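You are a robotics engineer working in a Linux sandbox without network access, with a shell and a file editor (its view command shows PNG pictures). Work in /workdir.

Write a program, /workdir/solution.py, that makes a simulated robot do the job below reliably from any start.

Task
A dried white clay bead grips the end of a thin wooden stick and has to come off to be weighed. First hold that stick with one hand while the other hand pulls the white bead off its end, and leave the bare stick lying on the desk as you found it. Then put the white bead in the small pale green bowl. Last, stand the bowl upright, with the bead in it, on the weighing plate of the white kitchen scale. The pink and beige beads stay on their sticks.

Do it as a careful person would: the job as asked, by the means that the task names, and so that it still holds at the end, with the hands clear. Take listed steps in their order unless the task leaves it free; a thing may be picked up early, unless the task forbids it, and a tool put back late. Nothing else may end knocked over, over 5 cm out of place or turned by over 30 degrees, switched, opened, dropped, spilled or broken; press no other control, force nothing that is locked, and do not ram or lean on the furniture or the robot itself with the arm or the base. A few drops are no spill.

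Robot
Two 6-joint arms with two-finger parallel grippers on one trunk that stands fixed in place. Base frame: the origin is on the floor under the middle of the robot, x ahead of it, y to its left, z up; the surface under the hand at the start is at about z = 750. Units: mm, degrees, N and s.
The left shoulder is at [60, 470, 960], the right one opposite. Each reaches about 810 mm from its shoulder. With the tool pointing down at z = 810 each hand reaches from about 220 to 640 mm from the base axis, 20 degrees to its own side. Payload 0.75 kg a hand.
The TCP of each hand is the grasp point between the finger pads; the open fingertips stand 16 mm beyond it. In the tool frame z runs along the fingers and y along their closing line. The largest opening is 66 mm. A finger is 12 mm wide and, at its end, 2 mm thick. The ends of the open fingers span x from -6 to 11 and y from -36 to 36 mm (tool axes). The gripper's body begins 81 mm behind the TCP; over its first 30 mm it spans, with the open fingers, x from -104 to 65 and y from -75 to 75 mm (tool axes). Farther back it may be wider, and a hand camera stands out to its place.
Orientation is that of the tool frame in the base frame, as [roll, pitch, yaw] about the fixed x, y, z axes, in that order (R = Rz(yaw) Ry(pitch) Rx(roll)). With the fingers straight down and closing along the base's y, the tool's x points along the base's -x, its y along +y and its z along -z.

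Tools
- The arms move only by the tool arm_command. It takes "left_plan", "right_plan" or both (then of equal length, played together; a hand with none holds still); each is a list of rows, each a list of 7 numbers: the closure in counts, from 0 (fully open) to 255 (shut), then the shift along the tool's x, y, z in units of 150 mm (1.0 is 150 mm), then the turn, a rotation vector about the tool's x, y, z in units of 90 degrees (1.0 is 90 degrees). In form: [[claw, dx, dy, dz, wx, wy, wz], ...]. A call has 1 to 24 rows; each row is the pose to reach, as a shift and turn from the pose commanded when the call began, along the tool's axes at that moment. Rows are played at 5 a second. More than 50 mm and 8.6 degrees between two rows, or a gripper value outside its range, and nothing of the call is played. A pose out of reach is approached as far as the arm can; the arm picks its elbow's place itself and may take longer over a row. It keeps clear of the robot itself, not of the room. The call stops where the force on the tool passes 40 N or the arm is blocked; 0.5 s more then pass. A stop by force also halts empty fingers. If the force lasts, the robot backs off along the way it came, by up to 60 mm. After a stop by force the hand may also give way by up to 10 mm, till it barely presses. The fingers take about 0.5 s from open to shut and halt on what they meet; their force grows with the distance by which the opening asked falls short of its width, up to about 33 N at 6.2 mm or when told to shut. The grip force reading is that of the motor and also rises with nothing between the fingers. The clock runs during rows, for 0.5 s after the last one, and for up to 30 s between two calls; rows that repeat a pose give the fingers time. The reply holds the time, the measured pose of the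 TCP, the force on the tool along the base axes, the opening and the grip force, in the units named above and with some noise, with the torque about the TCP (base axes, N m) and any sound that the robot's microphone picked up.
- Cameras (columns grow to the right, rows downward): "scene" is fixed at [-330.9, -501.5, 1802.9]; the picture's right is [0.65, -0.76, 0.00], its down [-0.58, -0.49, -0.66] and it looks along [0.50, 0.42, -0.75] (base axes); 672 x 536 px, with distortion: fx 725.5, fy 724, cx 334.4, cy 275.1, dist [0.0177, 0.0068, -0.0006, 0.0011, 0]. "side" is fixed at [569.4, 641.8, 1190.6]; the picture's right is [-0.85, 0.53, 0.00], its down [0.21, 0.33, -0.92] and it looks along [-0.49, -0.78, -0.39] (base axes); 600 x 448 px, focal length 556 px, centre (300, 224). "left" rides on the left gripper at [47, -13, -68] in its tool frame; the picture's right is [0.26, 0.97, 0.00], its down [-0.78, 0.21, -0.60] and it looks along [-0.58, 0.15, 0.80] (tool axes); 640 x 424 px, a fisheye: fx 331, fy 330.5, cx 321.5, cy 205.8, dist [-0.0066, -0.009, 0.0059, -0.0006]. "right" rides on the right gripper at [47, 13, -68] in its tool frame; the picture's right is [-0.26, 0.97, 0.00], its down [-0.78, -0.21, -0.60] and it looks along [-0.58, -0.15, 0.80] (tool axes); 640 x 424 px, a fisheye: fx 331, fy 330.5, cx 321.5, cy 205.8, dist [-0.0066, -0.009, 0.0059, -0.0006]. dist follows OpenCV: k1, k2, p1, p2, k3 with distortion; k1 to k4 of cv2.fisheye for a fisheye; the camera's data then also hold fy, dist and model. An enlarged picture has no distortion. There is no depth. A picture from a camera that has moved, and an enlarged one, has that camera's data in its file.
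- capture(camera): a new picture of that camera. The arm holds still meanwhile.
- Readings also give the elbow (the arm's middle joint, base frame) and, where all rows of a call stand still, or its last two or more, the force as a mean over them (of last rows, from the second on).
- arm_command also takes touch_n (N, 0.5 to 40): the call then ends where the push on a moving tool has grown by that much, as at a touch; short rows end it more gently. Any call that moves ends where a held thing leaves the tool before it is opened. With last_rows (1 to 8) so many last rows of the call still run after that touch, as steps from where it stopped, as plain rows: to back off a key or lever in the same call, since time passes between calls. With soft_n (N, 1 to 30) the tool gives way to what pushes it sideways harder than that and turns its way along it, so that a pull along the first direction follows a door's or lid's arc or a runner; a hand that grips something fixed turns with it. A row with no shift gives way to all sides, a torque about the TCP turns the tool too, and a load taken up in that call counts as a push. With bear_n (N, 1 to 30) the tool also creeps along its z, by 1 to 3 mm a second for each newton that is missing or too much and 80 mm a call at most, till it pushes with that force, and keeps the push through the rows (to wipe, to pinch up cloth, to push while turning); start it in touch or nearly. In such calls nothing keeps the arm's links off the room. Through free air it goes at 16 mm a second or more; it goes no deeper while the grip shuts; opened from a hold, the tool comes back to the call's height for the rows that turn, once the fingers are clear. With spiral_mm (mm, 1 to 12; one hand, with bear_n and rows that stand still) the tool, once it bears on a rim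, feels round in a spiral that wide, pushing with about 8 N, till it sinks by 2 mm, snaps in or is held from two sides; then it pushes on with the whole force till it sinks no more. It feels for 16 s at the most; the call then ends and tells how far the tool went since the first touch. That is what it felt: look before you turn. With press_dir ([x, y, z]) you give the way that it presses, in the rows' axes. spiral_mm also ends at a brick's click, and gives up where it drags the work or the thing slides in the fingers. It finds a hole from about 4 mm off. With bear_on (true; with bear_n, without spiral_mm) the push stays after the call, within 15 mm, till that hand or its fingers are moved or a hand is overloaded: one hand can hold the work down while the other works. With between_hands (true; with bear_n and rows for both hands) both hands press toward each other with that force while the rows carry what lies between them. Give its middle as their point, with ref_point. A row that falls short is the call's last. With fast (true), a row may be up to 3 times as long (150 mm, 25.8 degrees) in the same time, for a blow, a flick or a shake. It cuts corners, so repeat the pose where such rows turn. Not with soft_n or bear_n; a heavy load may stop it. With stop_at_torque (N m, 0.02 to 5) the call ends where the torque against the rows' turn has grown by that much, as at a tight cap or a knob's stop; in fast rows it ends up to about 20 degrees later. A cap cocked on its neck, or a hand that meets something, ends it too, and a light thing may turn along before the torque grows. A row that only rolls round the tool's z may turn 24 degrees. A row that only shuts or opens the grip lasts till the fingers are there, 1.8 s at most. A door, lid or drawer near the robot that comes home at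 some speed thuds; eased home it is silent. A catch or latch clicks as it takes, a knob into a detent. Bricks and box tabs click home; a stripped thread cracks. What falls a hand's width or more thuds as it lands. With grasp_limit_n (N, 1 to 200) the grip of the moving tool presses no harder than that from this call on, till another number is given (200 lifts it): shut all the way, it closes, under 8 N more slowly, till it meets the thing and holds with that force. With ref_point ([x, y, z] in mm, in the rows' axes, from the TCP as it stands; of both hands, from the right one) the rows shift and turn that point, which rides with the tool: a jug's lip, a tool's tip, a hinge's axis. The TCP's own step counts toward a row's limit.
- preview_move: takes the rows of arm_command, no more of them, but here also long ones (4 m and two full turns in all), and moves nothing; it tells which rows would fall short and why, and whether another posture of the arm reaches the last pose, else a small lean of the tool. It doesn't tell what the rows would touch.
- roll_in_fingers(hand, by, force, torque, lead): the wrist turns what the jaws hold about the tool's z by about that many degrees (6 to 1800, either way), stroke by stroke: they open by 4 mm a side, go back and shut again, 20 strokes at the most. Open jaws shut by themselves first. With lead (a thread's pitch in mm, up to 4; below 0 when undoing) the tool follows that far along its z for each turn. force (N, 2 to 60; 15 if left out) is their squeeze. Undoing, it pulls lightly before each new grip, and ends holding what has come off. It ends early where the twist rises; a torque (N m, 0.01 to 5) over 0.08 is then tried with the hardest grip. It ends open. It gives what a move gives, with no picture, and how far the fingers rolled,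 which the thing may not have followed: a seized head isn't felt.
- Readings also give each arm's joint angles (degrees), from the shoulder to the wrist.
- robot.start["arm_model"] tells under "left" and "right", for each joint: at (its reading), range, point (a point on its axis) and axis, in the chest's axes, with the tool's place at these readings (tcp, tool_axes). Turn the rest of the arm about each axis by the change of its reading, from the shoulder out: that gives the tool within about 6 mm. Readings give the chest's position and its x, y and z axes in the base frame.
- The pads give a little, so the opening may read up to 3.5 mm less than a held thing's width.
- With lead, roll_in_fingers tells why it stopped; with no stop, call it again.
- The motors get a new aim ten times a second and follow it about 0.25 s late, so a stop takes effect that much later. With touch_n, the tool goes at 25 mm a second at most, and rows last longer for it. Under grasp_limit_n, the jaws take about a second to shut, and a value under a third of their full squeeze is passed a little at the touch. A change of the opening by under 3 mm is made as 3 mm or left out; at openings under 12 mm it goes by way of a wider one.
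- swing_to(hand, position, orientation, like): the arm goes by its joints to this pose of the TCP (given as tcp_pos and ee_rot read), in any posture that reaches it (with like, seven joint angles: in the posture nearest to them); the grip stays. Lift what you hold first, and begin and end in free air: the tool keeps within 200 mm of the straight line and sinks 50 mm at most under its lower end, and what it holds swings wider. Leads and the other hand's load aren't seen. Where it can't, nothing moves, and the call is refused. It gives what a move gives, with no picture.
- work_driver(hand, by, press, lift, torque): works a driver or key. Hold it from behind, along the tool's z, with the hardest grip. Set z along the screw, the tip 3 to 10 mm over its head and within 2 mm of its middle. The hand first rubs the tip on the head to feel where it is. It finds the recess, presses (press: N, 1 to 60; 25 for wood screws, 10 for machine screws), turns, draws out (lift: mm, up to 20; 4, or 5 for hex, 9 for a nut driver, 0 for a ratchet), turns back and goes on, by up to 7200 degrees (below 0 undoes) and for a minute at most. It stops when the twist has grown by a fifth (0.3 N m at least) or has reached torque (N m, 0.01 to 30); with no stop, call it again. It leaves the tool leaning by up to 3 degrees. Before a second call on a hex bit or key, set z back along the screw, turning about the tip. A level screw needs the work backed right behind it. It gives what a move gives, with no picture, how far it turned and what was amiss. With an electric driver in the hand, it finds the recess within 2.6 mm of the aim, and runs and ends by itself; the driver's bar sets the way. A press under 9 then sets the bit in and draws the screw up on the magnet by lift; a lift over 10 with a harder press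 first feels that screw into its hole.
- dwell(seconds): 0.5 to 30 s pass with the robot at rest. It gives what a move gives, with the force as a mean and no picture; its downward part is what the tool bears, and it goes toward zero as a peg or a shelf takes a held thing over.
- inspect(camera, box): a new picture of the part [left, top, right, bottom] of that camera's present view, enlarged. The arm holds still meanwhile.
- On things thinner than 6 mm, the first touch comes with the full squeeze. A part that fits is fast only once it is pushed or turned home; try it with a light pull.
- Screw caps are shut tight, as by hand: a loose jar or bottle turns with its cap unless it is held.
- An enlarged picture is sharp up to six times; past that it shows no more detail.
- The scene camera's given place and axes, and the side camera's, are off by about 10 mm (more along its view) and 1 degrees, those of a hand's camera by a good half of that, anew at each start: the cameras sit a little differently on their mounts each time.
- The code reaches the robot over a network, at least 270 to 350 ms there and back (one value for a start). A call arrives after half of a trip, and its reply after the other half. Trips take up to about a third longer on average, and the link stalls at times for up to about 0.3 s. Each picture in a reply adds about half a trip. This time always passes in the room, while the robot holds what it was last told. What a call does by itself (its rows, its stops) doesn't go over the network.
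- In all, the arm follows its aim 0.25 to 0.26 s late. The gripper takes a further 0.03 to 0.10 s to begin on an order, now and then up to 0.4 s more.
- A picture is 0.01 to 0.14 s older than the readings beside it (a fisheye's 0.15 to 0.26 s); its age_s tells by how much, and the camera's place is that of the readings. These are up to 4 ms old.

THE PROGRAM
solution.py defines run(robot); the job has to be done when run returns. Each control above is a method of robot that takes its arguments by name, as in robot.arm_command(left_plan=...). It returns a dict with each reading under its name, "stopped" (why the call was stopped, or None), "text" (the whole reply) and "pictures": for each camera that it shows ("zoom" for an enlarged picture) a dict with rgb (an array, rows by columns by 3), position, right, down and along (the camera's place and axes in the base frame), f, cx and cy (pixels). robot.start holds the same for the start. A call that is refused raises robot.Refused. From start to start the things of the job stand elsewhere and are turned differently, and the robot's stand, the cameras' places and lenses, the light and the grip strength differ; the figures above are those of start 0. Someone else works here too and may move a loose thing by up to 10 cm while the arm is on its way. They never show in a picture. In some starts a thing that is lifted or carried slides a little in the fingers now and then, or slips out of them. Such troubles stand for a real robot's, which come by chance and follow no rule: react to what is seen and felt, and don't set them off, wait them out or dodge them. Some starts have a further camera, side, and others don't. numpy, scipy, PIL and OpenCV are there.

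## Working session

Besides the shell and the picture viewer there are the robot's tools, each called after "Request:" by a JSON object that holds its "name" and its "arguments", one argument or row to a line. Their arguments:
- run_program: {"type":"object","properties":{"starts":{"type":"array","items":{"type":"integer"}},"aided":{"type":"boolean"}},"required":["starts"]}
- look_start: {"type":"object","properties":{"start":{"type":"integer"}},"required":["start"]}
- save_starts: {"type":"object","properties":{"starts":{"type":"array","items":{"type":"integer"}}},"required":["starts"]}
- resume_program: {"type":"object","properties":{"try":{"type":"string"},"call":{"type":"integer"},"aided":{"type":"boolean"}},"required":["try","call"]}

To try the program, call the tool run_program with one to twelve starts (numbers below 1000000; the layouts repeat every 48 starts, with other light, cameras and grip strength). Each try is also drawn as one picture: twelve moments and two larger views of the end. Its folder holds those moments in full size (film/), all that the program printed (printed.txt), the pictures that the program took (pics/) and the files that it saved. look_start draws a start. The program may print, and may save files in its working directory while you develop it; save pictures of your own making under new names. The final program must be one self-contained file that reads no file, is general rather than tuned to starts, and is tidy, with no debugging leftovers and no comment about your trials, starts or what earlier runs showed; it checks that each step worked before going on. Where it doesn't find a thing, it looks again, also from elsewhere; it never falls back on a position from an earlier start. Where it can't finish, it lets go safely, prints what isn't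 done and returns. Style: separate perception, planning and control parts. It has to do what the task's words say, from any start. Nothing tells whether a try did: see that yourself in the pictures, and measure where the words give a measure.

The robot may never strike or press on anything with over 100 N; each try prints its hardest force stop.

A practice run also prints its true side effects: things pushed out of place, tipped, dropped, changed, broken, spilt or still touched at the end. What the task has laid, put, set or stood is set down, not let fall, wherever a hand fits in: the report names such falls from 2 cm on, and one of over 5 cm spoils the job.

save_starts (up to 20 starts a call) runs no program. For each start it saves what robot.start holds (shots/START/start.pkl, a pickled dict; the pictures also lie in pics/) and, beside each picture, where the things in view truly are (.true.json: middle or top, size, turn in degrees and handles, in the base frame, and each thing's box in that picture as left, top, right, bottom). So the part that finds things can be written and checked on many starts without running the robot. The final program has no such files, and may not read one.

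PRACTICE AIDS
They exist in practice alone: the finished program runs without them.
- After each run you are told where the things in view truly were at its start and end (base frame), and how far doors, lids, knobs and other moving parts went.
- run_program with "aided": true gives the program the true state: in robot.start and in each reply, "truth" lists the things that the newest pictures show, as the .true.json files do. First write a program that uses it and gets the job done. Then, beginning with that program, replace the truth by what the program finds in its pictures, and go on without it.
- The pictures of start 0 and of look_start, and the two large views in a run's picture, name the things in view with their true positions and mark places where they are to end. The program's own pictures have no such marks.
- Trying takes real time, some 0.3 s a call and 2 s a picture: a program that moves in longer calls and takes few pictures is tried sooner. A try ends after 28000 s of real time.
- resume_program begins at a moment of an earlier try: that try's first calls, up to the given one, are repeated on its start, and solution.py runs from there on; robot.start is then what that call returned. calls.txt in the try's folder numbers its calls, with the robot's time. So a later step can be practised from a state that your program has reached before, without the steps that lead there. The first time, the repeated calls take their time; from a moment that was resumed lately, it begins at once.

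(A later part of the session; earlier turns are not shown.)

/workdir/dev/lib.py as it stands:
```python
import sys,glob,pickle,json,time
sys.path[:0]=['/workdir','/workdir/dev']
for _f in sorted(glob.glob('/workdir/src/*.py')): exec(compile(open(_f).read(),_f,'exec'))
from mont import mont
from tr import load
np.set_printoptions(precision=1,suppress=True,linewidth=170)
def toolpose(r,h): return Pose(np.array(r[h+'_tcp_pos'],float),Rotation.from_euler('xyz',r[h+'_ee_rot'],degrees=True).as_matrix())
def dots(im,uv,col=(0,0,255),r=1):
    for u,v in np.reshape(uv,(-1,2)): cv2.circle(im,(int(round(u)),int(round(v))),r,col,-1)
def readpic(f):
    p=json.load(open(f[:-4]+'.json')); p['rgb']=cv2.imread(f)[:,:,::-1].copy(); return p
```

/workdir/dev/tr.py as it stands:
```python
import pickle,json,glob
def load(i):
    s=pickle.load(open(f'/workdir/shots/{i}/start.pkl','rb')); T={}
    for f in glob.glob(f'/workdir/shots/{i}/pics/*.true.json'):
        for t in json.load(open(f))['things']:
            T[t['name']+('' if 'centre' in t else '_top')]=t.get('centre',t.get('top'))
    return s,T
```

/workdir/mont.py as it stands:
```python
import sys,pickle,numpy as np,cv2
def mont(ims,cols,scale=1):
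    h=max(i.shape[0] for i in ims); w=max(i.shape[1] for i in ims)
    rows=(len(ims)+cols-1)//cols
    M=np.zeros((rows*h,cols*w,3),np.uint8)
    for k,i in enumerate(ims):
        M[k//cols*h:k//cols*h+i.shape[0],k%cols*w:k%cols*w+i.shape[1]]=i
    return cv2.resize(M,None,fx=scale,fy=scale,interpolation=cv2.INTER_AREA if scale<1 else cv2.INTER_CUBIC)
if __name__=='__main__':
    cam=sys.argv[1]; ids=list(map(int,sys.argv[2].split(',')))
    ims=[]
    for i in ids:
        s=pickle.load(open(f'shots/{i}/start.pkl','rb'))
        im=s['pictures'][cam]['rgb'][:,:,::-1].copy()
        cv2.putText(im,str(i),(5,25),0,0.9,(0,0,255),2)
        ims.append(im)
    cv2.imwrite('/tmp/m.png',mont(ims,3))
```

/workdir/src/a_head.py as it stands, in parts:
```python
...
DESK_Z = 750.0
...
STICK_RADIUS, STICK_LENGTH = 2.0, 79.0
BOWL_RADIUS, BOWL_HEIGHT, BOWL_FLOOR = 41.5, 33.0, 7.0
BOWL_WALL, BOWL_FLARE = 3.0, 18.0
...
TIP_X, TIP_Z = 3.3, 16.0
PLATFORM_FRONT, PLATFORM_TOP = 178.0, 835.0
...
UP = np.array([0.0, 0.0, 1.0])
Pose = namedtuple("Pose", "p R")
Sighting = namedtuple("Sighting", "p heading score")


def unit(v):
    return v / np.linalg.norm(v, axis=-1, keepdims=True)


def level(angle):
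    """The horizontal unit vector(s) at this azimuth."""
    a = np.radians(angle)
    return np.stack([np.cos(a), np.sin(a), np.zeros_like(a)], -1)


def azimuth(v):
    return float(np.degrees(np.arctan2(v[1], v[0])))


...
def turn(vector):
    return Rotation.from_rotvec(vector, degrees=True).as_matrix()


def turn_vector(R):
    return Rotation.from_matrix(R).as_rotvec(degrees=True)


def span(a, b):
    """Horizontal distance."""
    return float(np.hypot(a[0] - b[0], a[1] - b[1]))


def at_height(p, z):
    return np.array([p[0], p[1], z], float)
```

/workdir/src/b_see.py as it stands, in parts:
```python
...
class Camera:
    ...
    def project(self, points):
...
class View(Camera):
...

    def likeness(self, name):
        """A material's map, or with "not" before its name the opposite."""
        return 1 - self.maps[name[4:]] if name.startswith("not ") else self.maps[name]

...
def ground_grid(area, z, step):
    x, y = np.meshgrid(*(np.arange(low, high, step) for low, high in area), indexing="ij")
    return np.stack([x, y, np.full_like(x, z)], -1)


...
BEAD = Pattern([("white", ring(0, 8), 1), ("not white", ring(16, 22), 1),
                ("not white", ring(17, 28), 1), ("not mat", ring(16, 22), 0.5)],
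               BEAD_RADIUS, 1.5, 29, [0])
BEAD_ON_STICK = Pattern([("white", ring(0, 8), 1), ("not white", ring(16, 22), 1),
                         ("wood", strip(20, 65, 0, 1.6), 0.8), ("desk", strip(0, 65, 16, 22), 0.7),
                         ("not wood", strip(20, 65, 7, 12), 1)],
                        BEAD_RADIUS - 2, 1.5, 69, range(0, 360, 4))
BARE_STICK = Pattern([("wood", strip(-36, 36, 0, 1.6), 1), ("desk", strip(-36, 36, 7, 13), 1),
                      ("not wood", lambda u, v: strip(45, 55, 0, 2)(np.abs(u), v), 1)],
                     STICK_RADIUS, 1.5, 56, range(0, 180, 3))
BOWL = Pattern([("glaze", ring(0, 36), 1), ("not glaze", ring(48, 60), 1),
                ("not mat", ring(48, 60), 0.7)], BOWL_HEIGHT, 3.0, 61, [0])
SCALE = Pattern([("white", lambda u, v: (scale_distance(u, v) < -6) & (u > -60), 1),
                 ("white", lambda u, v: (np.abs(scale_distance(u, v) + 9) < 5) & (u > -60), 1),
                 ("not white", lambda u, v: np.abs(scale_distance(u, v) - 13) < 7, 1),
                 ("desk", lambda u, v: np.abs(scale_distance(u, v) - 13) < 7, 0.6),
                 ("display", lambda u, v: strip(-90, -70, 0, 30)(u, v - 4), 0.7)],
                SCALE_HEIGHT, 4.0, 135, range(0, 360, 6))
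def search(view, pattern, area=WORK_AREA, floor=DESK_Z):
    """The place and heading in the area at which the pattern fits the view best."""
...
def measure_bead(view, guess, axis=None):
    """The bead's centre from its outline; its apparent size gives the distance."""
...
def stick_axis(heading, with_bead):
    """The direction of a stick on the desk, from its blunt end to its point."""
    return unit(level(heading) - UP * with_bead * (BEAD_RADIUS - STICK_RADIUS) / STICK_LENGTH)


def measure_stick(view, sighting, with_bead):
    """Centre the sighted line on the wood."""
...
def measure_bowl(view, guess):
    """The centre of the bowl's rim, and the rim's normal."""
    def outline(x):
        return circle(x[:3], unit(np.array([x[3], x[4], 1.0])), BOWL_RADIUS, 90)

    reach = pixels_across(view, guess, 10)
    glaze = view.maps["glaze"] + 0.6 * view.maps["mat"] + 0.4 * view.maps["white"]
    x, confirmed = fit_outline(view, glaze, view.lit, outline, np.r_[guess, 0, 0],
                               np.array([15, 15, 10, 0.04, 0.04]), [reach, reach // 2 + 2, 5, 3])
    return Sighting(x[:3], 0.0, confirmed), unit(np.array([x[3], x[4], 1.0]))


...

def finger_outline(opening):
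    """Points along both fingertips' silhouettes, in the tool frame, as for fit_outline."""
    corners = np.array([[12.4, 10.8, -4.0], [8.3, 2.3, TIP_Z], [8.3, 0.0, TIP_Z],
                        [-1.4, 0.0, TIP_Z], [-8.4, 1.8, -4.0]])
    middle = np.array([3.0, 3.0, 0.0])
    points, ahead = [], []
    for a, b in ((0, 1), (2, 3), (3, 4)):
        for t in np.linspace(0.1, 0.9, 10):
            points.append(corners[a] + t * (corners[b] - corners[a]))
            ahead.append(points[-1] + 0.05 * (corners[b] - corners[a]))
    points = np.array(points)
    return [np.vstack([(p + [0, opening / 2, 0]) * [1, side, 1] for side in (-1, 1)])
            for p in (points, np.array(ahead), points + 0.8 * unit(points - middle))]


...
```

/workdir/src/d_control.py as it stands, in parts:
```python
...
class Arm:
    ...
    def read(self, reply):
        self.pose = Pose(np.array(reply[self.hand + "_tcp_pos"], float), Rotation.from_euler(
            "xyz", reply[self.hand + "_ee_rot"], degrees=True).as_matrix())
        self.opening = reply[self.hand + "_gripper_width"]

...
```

View /tmp/m.png

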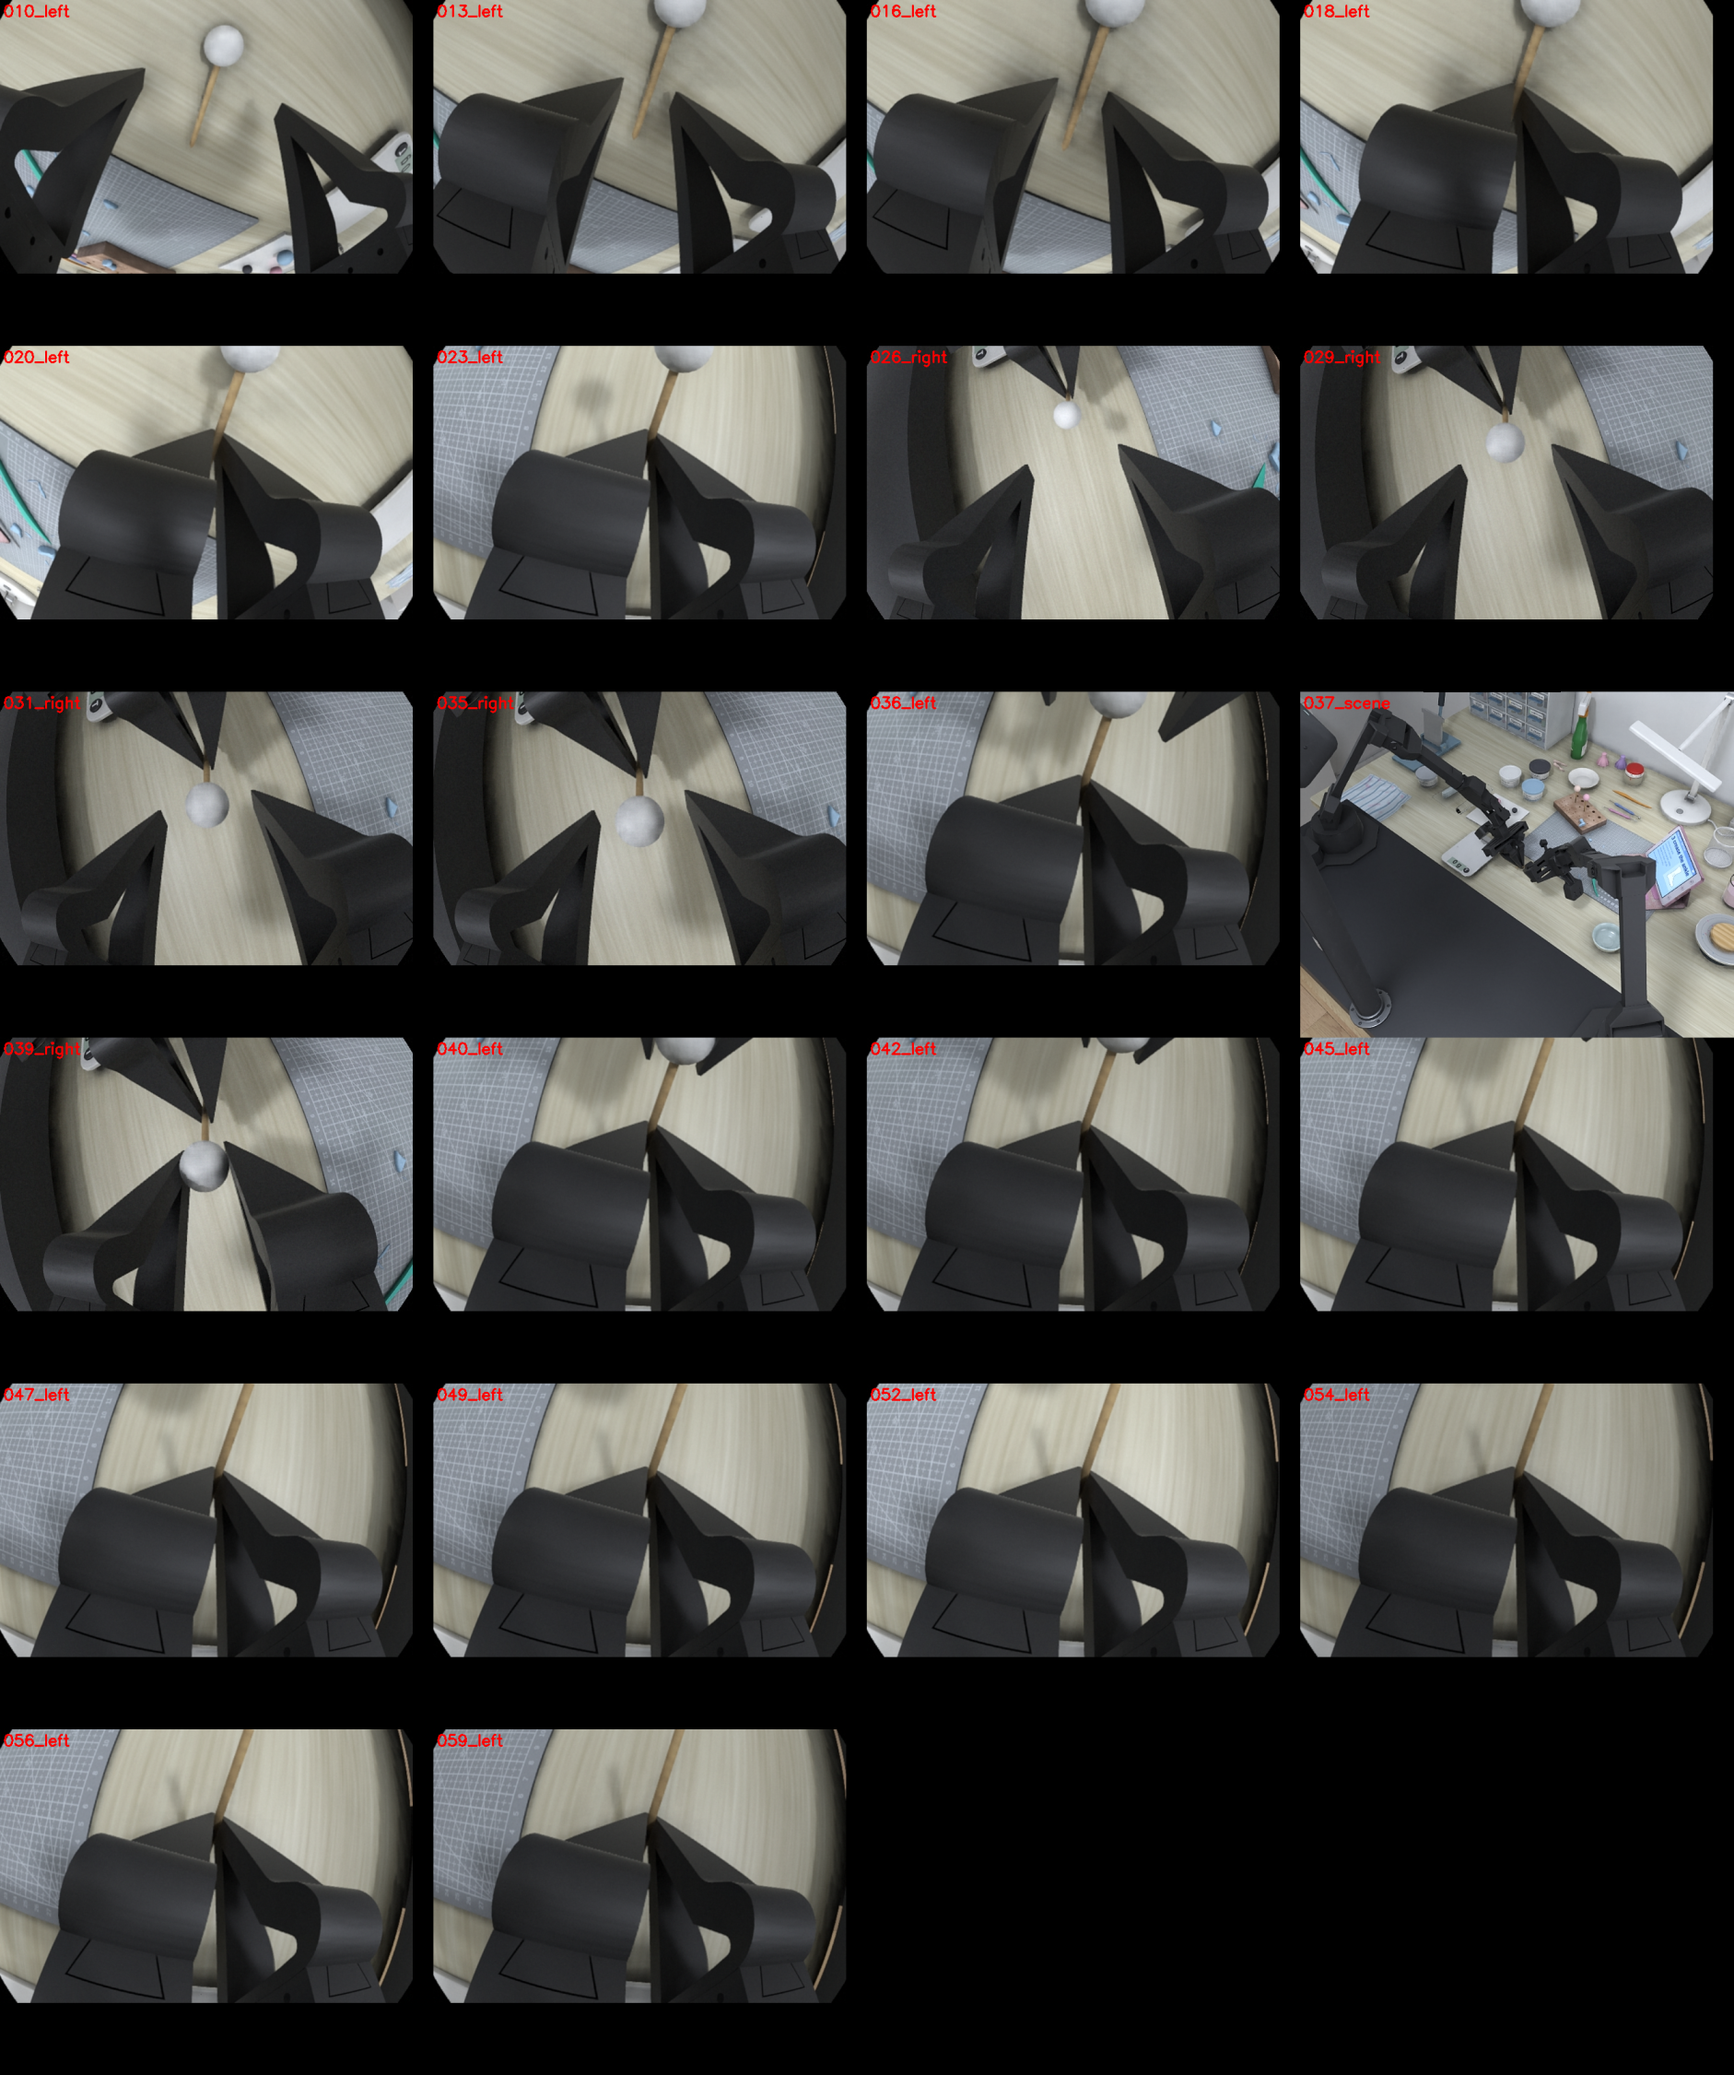

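```bash
cd /workdir; python3 - <<'E'
import re
a=open('src/a_head.py').read()
a=a.replace('''Sighting = namedtuple("Sighting", "p heading score")
''','''Sighting = namedtuple("Sighting", "p heading score normal", defaults=[UP])


class Setback(Exception):
    """A step did not work out; it may be tried again."""


def expect(condition, complaint):
    if not condition:
        raise Setback(complaint)
''')
a=a.replace('''def span(a, b):''','''def turn_between(a, b):
    return Rotation.align_vectors([b], [a])[0].as_matrix()


def angle_between(a, b):
    return float(np.degrees(np.arccos(np.clip(unit(a) @ unit(b), -1, 1))))


def span(a, b):''')
open('src/a_head.py','w').write(a)
b=open('src/b_see.py').read()
b=b.replace('''    def likeness(self, name):''','''    def hide(self, points):
        """Leave out the part of the picture that a thing with these corners covers."""
        hull = cv2.convexHull(self.project(points).round().astype(np.int32))
        cv2.fillConvexPoly(self.lit, hull, 0.0)

    def likeness(self, name):''')
b=b.replace('''    """The centre of the bowl's rim, and the rim's normal."""''','''    """The centre and the normal of the bowl's rim."""''')
b=b.replace('''    return Sighting(x[:3], 0.0, confirmed), unit(np.array([x[3], x[4], 1.0]))''','''    return Sighting(x[:3], 0.0, confirmed, unit(np.array([x[3], x[4], 1.0])))''')
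b=b.replace('''def finger_outline(opening):''','''def refine_threaded_stick(view, rough):
    bead = measure_bead(view, rough.p + STICK_RADIUS * UP, stick_axis(rough.heading, True))
    return measure_stick(view, bead._replace(heading=rough.heading), True)


# A thing is seen where its pattern scores `fit` and its measured outline scores `outline`.
Thing = namedtuple("Thing", "name pattern fit outline refine")
THREADED_STICK = Thing("stick with the white bead", BEAD_ON_STICK, 0.4, 0.4,
                       refine_threaded_stick)
STICK = Thing("bare stick", BARE_STICK, 0.45, 0.45,
              lambda view, rough: measure_stick(view, rough, False))
WHITE_BEAD = Thing("white bead", BEAD, 0.5, 0.5, lambda view, rough: measure_bead(view, rough.p))
GREEN_BOWL = Thing("bowl", BOWL, 0.3, 0.25, lambda view, rough: measure_bowl(view, rough.p))
WHITE_SCALE = Thing("scale", SCALE, 0.2, 0.35, measure_scale)


def sight(view, thing, area, floor=DESK_Z):
    """The thing's measured place in the area, or None."""
    rough = search(view, thing.pattern, area, floor)
    if rough.score < thing.fit:
        return None
    fine = thing.refine(view, rough)
    return fine if fine.score >= thing.outline and abs(fine.p[2] - rough.p[2]) < 28 else None


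def finger_outline(opening):''')
open('src/b_see.py','w').write(b)
E
cat > src/c_plan.py <<'E'


# ======================================================================================
# Planning
# ======================================================================================

SHOULDERS = {"left": np.array([60.0, 470.0, 960.0]), "right": np.array([60.0, -470.0, 960.0])}
OTHER = {"left": "right", "right": "left"}
UPPER_ARM, FOREARM, HAND = 305.8, 300.0, 199.7
# Joints: waist, upper arm's dip, elbow's bend, forearm's roll, wrist's pitch, hand's spin.
JOINT_LOW = np.array([-110.0, -150.0, 34.0, -165.0, 15.0, -168.0])
JOINT_HIGH = np.array([110.0, -12.0, 150.0, 165.0, 120.0, 168.0])
# Outer corners of the gripper's body, and its camera's place, in the tool frame.
BODY = np.array([[x, side * y, z] for side in (-1, 1) for x, y, z in (
    (-104, 25, -96), (-111, 25, -117), (-35, 75, -81), (35, 75, -81), (65, 30, -60))], float)
CAMERA_X, CAMERA_Z = 47.0, -68.0
# Where in the fingers each thing is held.
FINGERTIPS = np.array([TIP_X, 0.0, TIP_Z])
BEAD_SEAT = np.array([TIP_X, 0.0, 7.0])
STICK_SEAT = np.array([TIP_X, 0.0, 10.0])
RIM_SEAT = np.array([TIP_X, 0.0, 4.0])
PULL_POINT = np.array([350.0, 0.0, 818.0])
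LEANS = range(0, 41, 5)


def forearm_axes(waist, dip):
    return turn(waist * UP) @ turn([0.0, 90.0 + dip, 0.0])


def pose_of(hand, joints):
    waist, dip, bend = joints[:3]
    forearm = forearm_axes(waist, dip + bend)
    R = forearm @ Rotation.from_euler("ZYZ", joints[3:], degrees=True).as_matrix()
    return Pose(SHOULDERS[hand] + UPPER_ARM * forearm_axes(waist, dip)[:, 2]
                + FOREARM * forearm[:, 2] + HAND * R[:, 2], R)


def joints_of(hand, pose):
    wrist = pose.p - HAND * pose.R[:, 2] - SHOULDERS[hand]
    bend = np.arccos(np.clip((wrist @ wrist - UPPER_ARM ** 2 - FOREARM ** 2)
                             / (2 * UPPER_ARM * FOREARM), -1, 1))
    dip = -np.arctan2(wrist[2], np.hypot(*wrist[:2])) \
        - np.arctan2(FOREARM * np.sin(bend), UPPER_ARM + FOREARM * np.cos(bend))
    waist, dip, bend = azimuth(wrist), np.degrees(dip), np.degrees(bend)
    rest = Rotation.from_matrix(forearm_axes(waist, dip + bend).T @ pose.R)
    return np.r_[waist, dip, bend, rest.as_euler("ZYZ", degrees=True)]


def to_tool(pose, point):
    return (point - pose.p) @ pose.R


def to_base(pose, point):
    return pose.p + point @ pose.R.T


def pointing_down(camera_side):
    """Tool axes with the fingers straight down and the camera toward this azimuth."""
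    return turn(camera_side * UP) @ np.diag([1.0, -1.0, -1.0])


def leaned(R, toward, angle):
    """The axes tipped so that the wrist goes toward this azimuth."""
    return turn(np.cross(UP, level(toward)) * angle) @ R


def placed(R, tool_point, point):
    """The pose with these axes that brings a point of the tool to a point of the room."""
    return Pose(point - R @ tool_point, R)


def shifted(pose, shift):
    return Pose(pose.p + shift, pose.R)


def backed(pose, distance):
    return shifted(pose, -distance * pose.R[:, 2])


def homeward(hand, point):
    return azimuth(SHOULDERS[hand] - point)


def strain(hand, pose):
    """Zero for an easy pose, more near a joint's end or the robot's platform, else infinite."""
    joints = joints_of(hand, pose)
    slack = np.minimum(joints - JOINT_LOW, JOINT_HIGH - joints)
    body = to_base(pose, BODY)
    room = np.maximum(body[:, 0] - PLATFORM_FRONT, body[:, 2] - PLATFORM_TOP).min()
    if slack.min() < 0 or room < 6:
        return np.inf
    return np.maximum(12 - slack, 0).sum() + max(22 - room, 0)


def easiest(hand, options, present):
    """Of (pose, drawback) pairs the pose with the least drawback, strain and wrist travel."""
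    wrist = joints_of(hand, present)[3:]
    costs = [drawback + strain(hand, pose) + np.abs(joints_of(hand, pose)[3:] - wrist).sum() / 25
             for pose, drawback in options]
    expect(np.isfinite(min(costs)), "out of reach")
    return options[int(np.argmin(costs))][0]


def rest_pose(hand, height=930.0):
    point = np.array([310.0, 0.72 * SHOULDERS[hand][1], height])
    return Pose(point, pointing_down(homeward(hand, point)))


def viewpoint(hand, R, point, depth, present):
    """A pose with about these axes whose camera sees the point clear of the fingers."""
    seat = np.array([CAMERA_X - 0.25 * (depth - CAMERA_Z), 0.0, depth])
    return easiest(hand, [(placed(leaned(turn(yaw * UP) @ R, homeward(hand, point), lean),
                                  seat, point), 2 * lean + 2 * abs(yaw))
                          for lean in LEANS for yaw in (0, -10, 10)], present)


def stick_grasp(hand, middle, heading, present):
    """Fingertips on the desk astride the stick's middle, the camera over its blunt end."""
    return easiest(hand, [(placed(leaned(pointing_down(heading + 180 + yaw),
                                         homeward(hand, middle), lean), FINGERTIPS, middle),
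                           lean + 3 * abs(yaw))
                          for lean in range(0, 31, 3) for yaw in (0, -7, 7, -14, 14)], present)


def bead_grasp(hand, centre, present, neighbour=None):
    """The bead between the fingers, which close across the way to a neighbour if it has one."""
    home = homeward(hand, centre)
    options = []
    for yaw in range(-150, 151, 15):
        crowding = 0 if neighbour is None else 20 * abs(
            level(home + yaw + 90) @ unit(neighbour - centre))
        options += [(placed(leaned(pointing_down(home + yaw), home, lean), BEAD_SEAT, centre),
                     lean + crowding) for lean in LEANS]
    return easiest(hand, options, present)


def holding_pose(bead_in_hand):
    """The left hand offers the bead to the right one, the stick sloping up toward it."""
    return placed(leaned(pointing_down(-90), 90, 30), bead_in_hand, PULL_POINT)


def pulling_pose(bead):
    return placed(leaned(pointing_down(90), -90, 40), BEAD_SEAT, bead)


def rim_grasps(rim, normal):
    """Poses that pinch the bowl's wall, the fingers along its flare."""
    tilt = turn_between(UP, normal)
    return [placed(tilt @ leaned(pointing_down(side + flip), side, BOWL_FLARE), RIM_SEAT,
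                   rim + (BOWL_RADIUS - BOWL_WALL / 2) * tilt @ level(side))
            for side in range(0, 360, 10) for flip in (-90, 90)]


def rim_grasp(hand, bowl, present):
    return easiest(hand, [(pose, strain(hand, backed(pose, 45)))
                          for pose in rim_grasps(bowl.p, bowl.normal)], present)


def bowl_strain(hand, rim):
    """How hard it is for this hand to take or leave the bowl here."""
    return min(strain(hand, pose) + strain(hand, backed(pose, 45))
               for pose in rim_grasps(rim, UP))


def bowl_placing(hand, R, rim_in_hand, rim, present):
    """The pose, with these axes turned about the vertical, that brings the held rim there."""
    poses = [placed(turn(yaw * UP) @ R, rim_in_hand, rim) for yaw in range(-180, 180, 10)]
    return easiest(hand, [(pose, strain(hand, backed(pose, 45))) for pose in poses], present)


def relay_spots(bowl):
    """Places where one hand can leave the bowl for the other, the handiest first."""
    rims = ground_grid(((240, 441), (-190, 21)), DESK_Z + BOWL_HEIGHT, 20.0).reshape(-1, 3)
    costs = np.array([span(rim, bowl) + 8 * sum(bowl_strain(hand, rim) for hand in SHOULDERS)
                      if span(rim, SHOULDERS["left"]) < 670 else np.inf for rim in rims])
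    return [rims[i] for i in np.argsort(costs) if np.isfinite(costs[i])]


def path(hand, start, goal, shares):
    """Poses on a straight line, turning the way that the joints can follow."""
    first, last = joints_of(hand, start), joints_of(hand, goal)
    twist = turn_vector(goal.R @ start.R.T)
    direct = np.linalg.norm(twist) < 45 and np.abs(last - first).max() < 120
    return [Pose(start.p + t * (goal.p - start.p), turn(t * twist) @ start.R if direct
                 else pose_of(hand, first + t * (last - first)).R) for t in shares]


def path_length(hand, start, goal):
    """In mm, with a degree counted as five."""
    poses = path(hand, start, goal, np.linspace(0, 1, 7))
    return sum(max(np.linalg.norm(b.p - a.p), 5 * np.linalg.norm(turn_vector(b.R @ a.R.T)))
               for a, b in zip(poses, poses[1:]))
E
cat > /tmp/k.py <<'E'
exec(open('/workdir/dev/lib.py').read())
t=time.time()
for i in range(48):
    s,T=load(i); bo=at_height(T['bead bowl'],783); sc=np.array(T['kitchen scale pan_top'])+33*UP; st=at_height(T['white bead stick'],750)
    g=stick_grasp('left',st,22,rest_pose('left'))
    print(i,bo[:2],'L %.0f R %.0f | scale L %.0f R %.0f'%(bowl_strain('left',bo),bowl_strain('right',bo),bowl_strain('left',sc),bowl_strain('right',sc)),st[:2],round(angle_between(g.R[:,2],-UP)),joints_of('left',g).round())
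print(time.time()-t); t=time.time()
print(relay_spots(np.array([319,-279,783.]))[:5],time.time()-t)
print(joints_of('left',holding_pose(np.array([43,0,7.]))),joints_of('right',pulling_pose(PULL_POINT)))
E
python3 /tmp/k.py
```

```text
0 [ 319. -279.] L inf R 0 | scale L 0 R inf [333. -14.] 0 [-60. -24.  47.   0.  67. -82.]
1 [ 227. -106.] L 0 R 0 | scale L 0 R inf [333.  36.] 0 [-57. -32.  64.   0.  58. -79.]
2 [ 238. -203.] L inf R 0 | scale L 0 R inf [333. -14.] 0 [-60. -24.  47.   0.  67. -82.]
3 [ 240. -196.] L inf R 0 | scale L 0 R inf [333.  36.] 0 [-57. -32.  64.   0.  58. -79.]
4 [320. -66.] L 0 R 0 | scale L 0 R inf [333.  36.] 0 [-57. -32.  64.   0.  58. -79.]
5 [ 267. -171.] L 12 R 0 | scale L 0 R inf [333.  86.] 0 [-54. -39.  78.   0.  51. -76.]
6 [ 347. -248.] L inf R 0 | scale L 0 R inf [333.  36.] 0 [-57. -32.  64.   0.  58. -79.]
7 [ 241. -247.] L inf R 0 | scale L 0 R inf [333. -14.] 0 [-60. -24.  47.   0.  67. -82.]
8 [ 327. -205.] L inf R 0 | scale L 0 R inf [333.  86.] 0 [-54. -39.  78.   0.  51. -76.]
9 [ 379. -151.] L inf R 0 | scale L 0 R inf [483. -14.] 24 [-49. -22.  47.  -0.  41. -70.]
10 [269. -88.] L 0 R 0 | scale L 0 R inf [333.  36.] 0 [-57. -32.  64.   0.  58. -79.]
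11 [337. -66.] L 0 R 0 | scale L 0 R inf [383.  36.] 0 [-53. -27.  53.   0.  64. -75.]
12 [ 277. -229.] L inf R 0 | scale L 0 R inf [333.  86.] 0 [-54. -39.  78.   0.  51. -76.]
13 [ 272. -209.] L inf R 0 | scale L 0 R inf [383.  36.] 0 [-53. -27.  53.   0.  64. -75.]
14 [223. -90.] L 0 R 0 | scale L 0 R inf [333.  86.] 0 [-54. -39.  78.   0.  51. -76.]
15 [ 277. -138.] L 0 R 0 | scale L 0 R inf [383. -14.] 6 [-56. -23.  45.  -0.  62. -78.]
16 [ 284. -237.] L inf R 0 | scale L 0 R inf [333. -14.] 0 [-60. -24.  47.   0.  67. -82.]
17 [ 303. -165.] L 20 R 0 | scale L 0 R inf [333. -14.] 0 [-60. -24.  47.   0.  67. -82.]
18 [ 347. -276.] L inf R 0 | scale L 0 R inf [333. -14.] 0 [-60. -24.  47.   0.  67. -82.]
19 [ 289. -134.] L 0 R 0 | scale L 0 R inf [333. -14.] 0 [-60. -24.  47.   0.  67. -82.]
20 [ 279. -173.] L 20 R 0 | scale L 0 R inf [333.  36.] 0 [-57. -32.  64.   0.  58. -79.]
21 [ 312. -111.] L 0 R 0 | scale L 0 R inf [383. -14.] 6 [-56. -23.  45.  -0.  62. -78.]
22 [ 267. -114.] L 0 R 0 | scale L 0 R inf [383.  36.] 0 [-53. -27.  53.   0.  64. -75.]
23 [305. -63.] L 0 R 0 | scale L 0 R inf [333.  36.] 0 [-57. -32.  64.   0.  58. -79.]
24 [ 300. -179.] L inf R 0 | scale L 0 R inf [333. -14.] 0 [-60. -24.  47.   0.  67. -82.]
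25 [ 260. -267.] L inf R 0 | scale L 0 R inf [333.  36.] 0 [-57. -32.  64.   0.  58. -79.]
26 [ 305. -281.] L inf R 0 | scale L 0 R inf [333.  36.] 0 [-57. -32.  64.   0.  58. -79.]
27 [311. -70.] L 0 R 0 | scale L 0 R inf [383.  86.] 0 [-50. -34.  68.   0.  56. -72.]
28 [ 303. -257.] L inf R 0 | scale L 0 R inf [383.  36.] 0 [-53. -27.  53.   0.  64. -75.]
29 [ 282. -220.] L inf R 0 | scale L 0 R inf [333.  36.] 0 [-57. -32.  64.   0.  58. -79.]
30 [ 293. -260.] L inf R 0 | scale L 0 R inf [333.  36.] 0 [-57. -32.  64.   0.  58. -79.]
31 [ 243. -158.] L 0 R 0 | scale L 0 R inf [333.  36.] 0 [-57. -32.  64.   0.  58. -79.]
32 [ 241. -150.] L 0 R 0 | scale L 0 R inf [333.  36.] 0 [-57. -32.  64.   0.  58. -79.]
33 [ 327. -229.] L inf R 0 | scale L 0 R inf [333.  86.] 0 [-54. -39.  78.   0.  51. -76.]
34 [ 329. -282.] L inf R 0 | scale L 0 R inf [333.  36.] 0 [-57. -32.  64.   0.  58. -79.]
35 [ 311. -152.] L 7 R 0 | scale L 0 R inf [333.  36.] 0 [-57. -32.  64.   0.  58. -79.]
36 [ 317. -182.] L inf R 0 | scale L 0 R inf [333.  36.] 0 [-57. -32.  64.   0.  58. -79.]
37 [ 306. -261.] L inf R 0 | scale L 0 R inf [383.  36.] 0 [-53. -27.  53.   0.  64. -75.]
38 [ 244. -178.] L 16 R 0 | scale L 0 R inf [333.  86.] 0 [-54. -39.  78.   0.  51. -76.]
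39 [223. -22.] L 0 R 0 | scale L 0 R inf [333.  86.] 0 [-54. -39.  78.   0.  51. -76.]
40 [ 295. -239.] L inf R 0 | scale L 0 R inf [333.  86.] 0 [-54. -39.  78.   0.  51. -76.]
41 [ 327. -189.] L inf R 0 | scale L 0 R inf [333. -14.] 0 [-60. -24.  47.   0.  67. -82.]
42 [ 286. -152.] L 1 R 0 | scale L 0 R inf [333. -14.] 0 [-60. -24.  47.   0.  67. -82.]
43 [ 363. -216.] L inf R 0 | scale L 0 R inf [333.  36.] 0 [-57. -32.  64.   0.  58. -79.]
44 [ 272. -239.] L inf R 0 | scale L 0 R inf [333.  36.] 0 [-57. -32.  64.   0.  58. -79.]
45 [ 327. -240.] L inf R 0 | scale L 0 R inf [333. -14.] 0 [-60. -24.  47.   0.  67. -82.]
46 [ 350. -344.] L inf R 0 | scale L 0 R inf [333. -14.] 0 [-60. -24.  47.   0.  67. -82.]
47 [ 243. -285.] L inf R 0 | scale L 0 R inf [333. -14.] 0 [-60. -24.  47.   0.  67. -82.]
3.7946181297302246
[array([ 280., -150.,  783.]), array([ 260., -150.,  783.]), array([ 320., -130.,  783.]), array([ 300., -130.,  783.]), array([ 240., -150.,  783.])] 2.5946080684661865
[ -48.6  -45.    87.1  -40.1   30.8 -106.8] [ 49.1 -44.3  86.   59.4  29.3  90.6]
```

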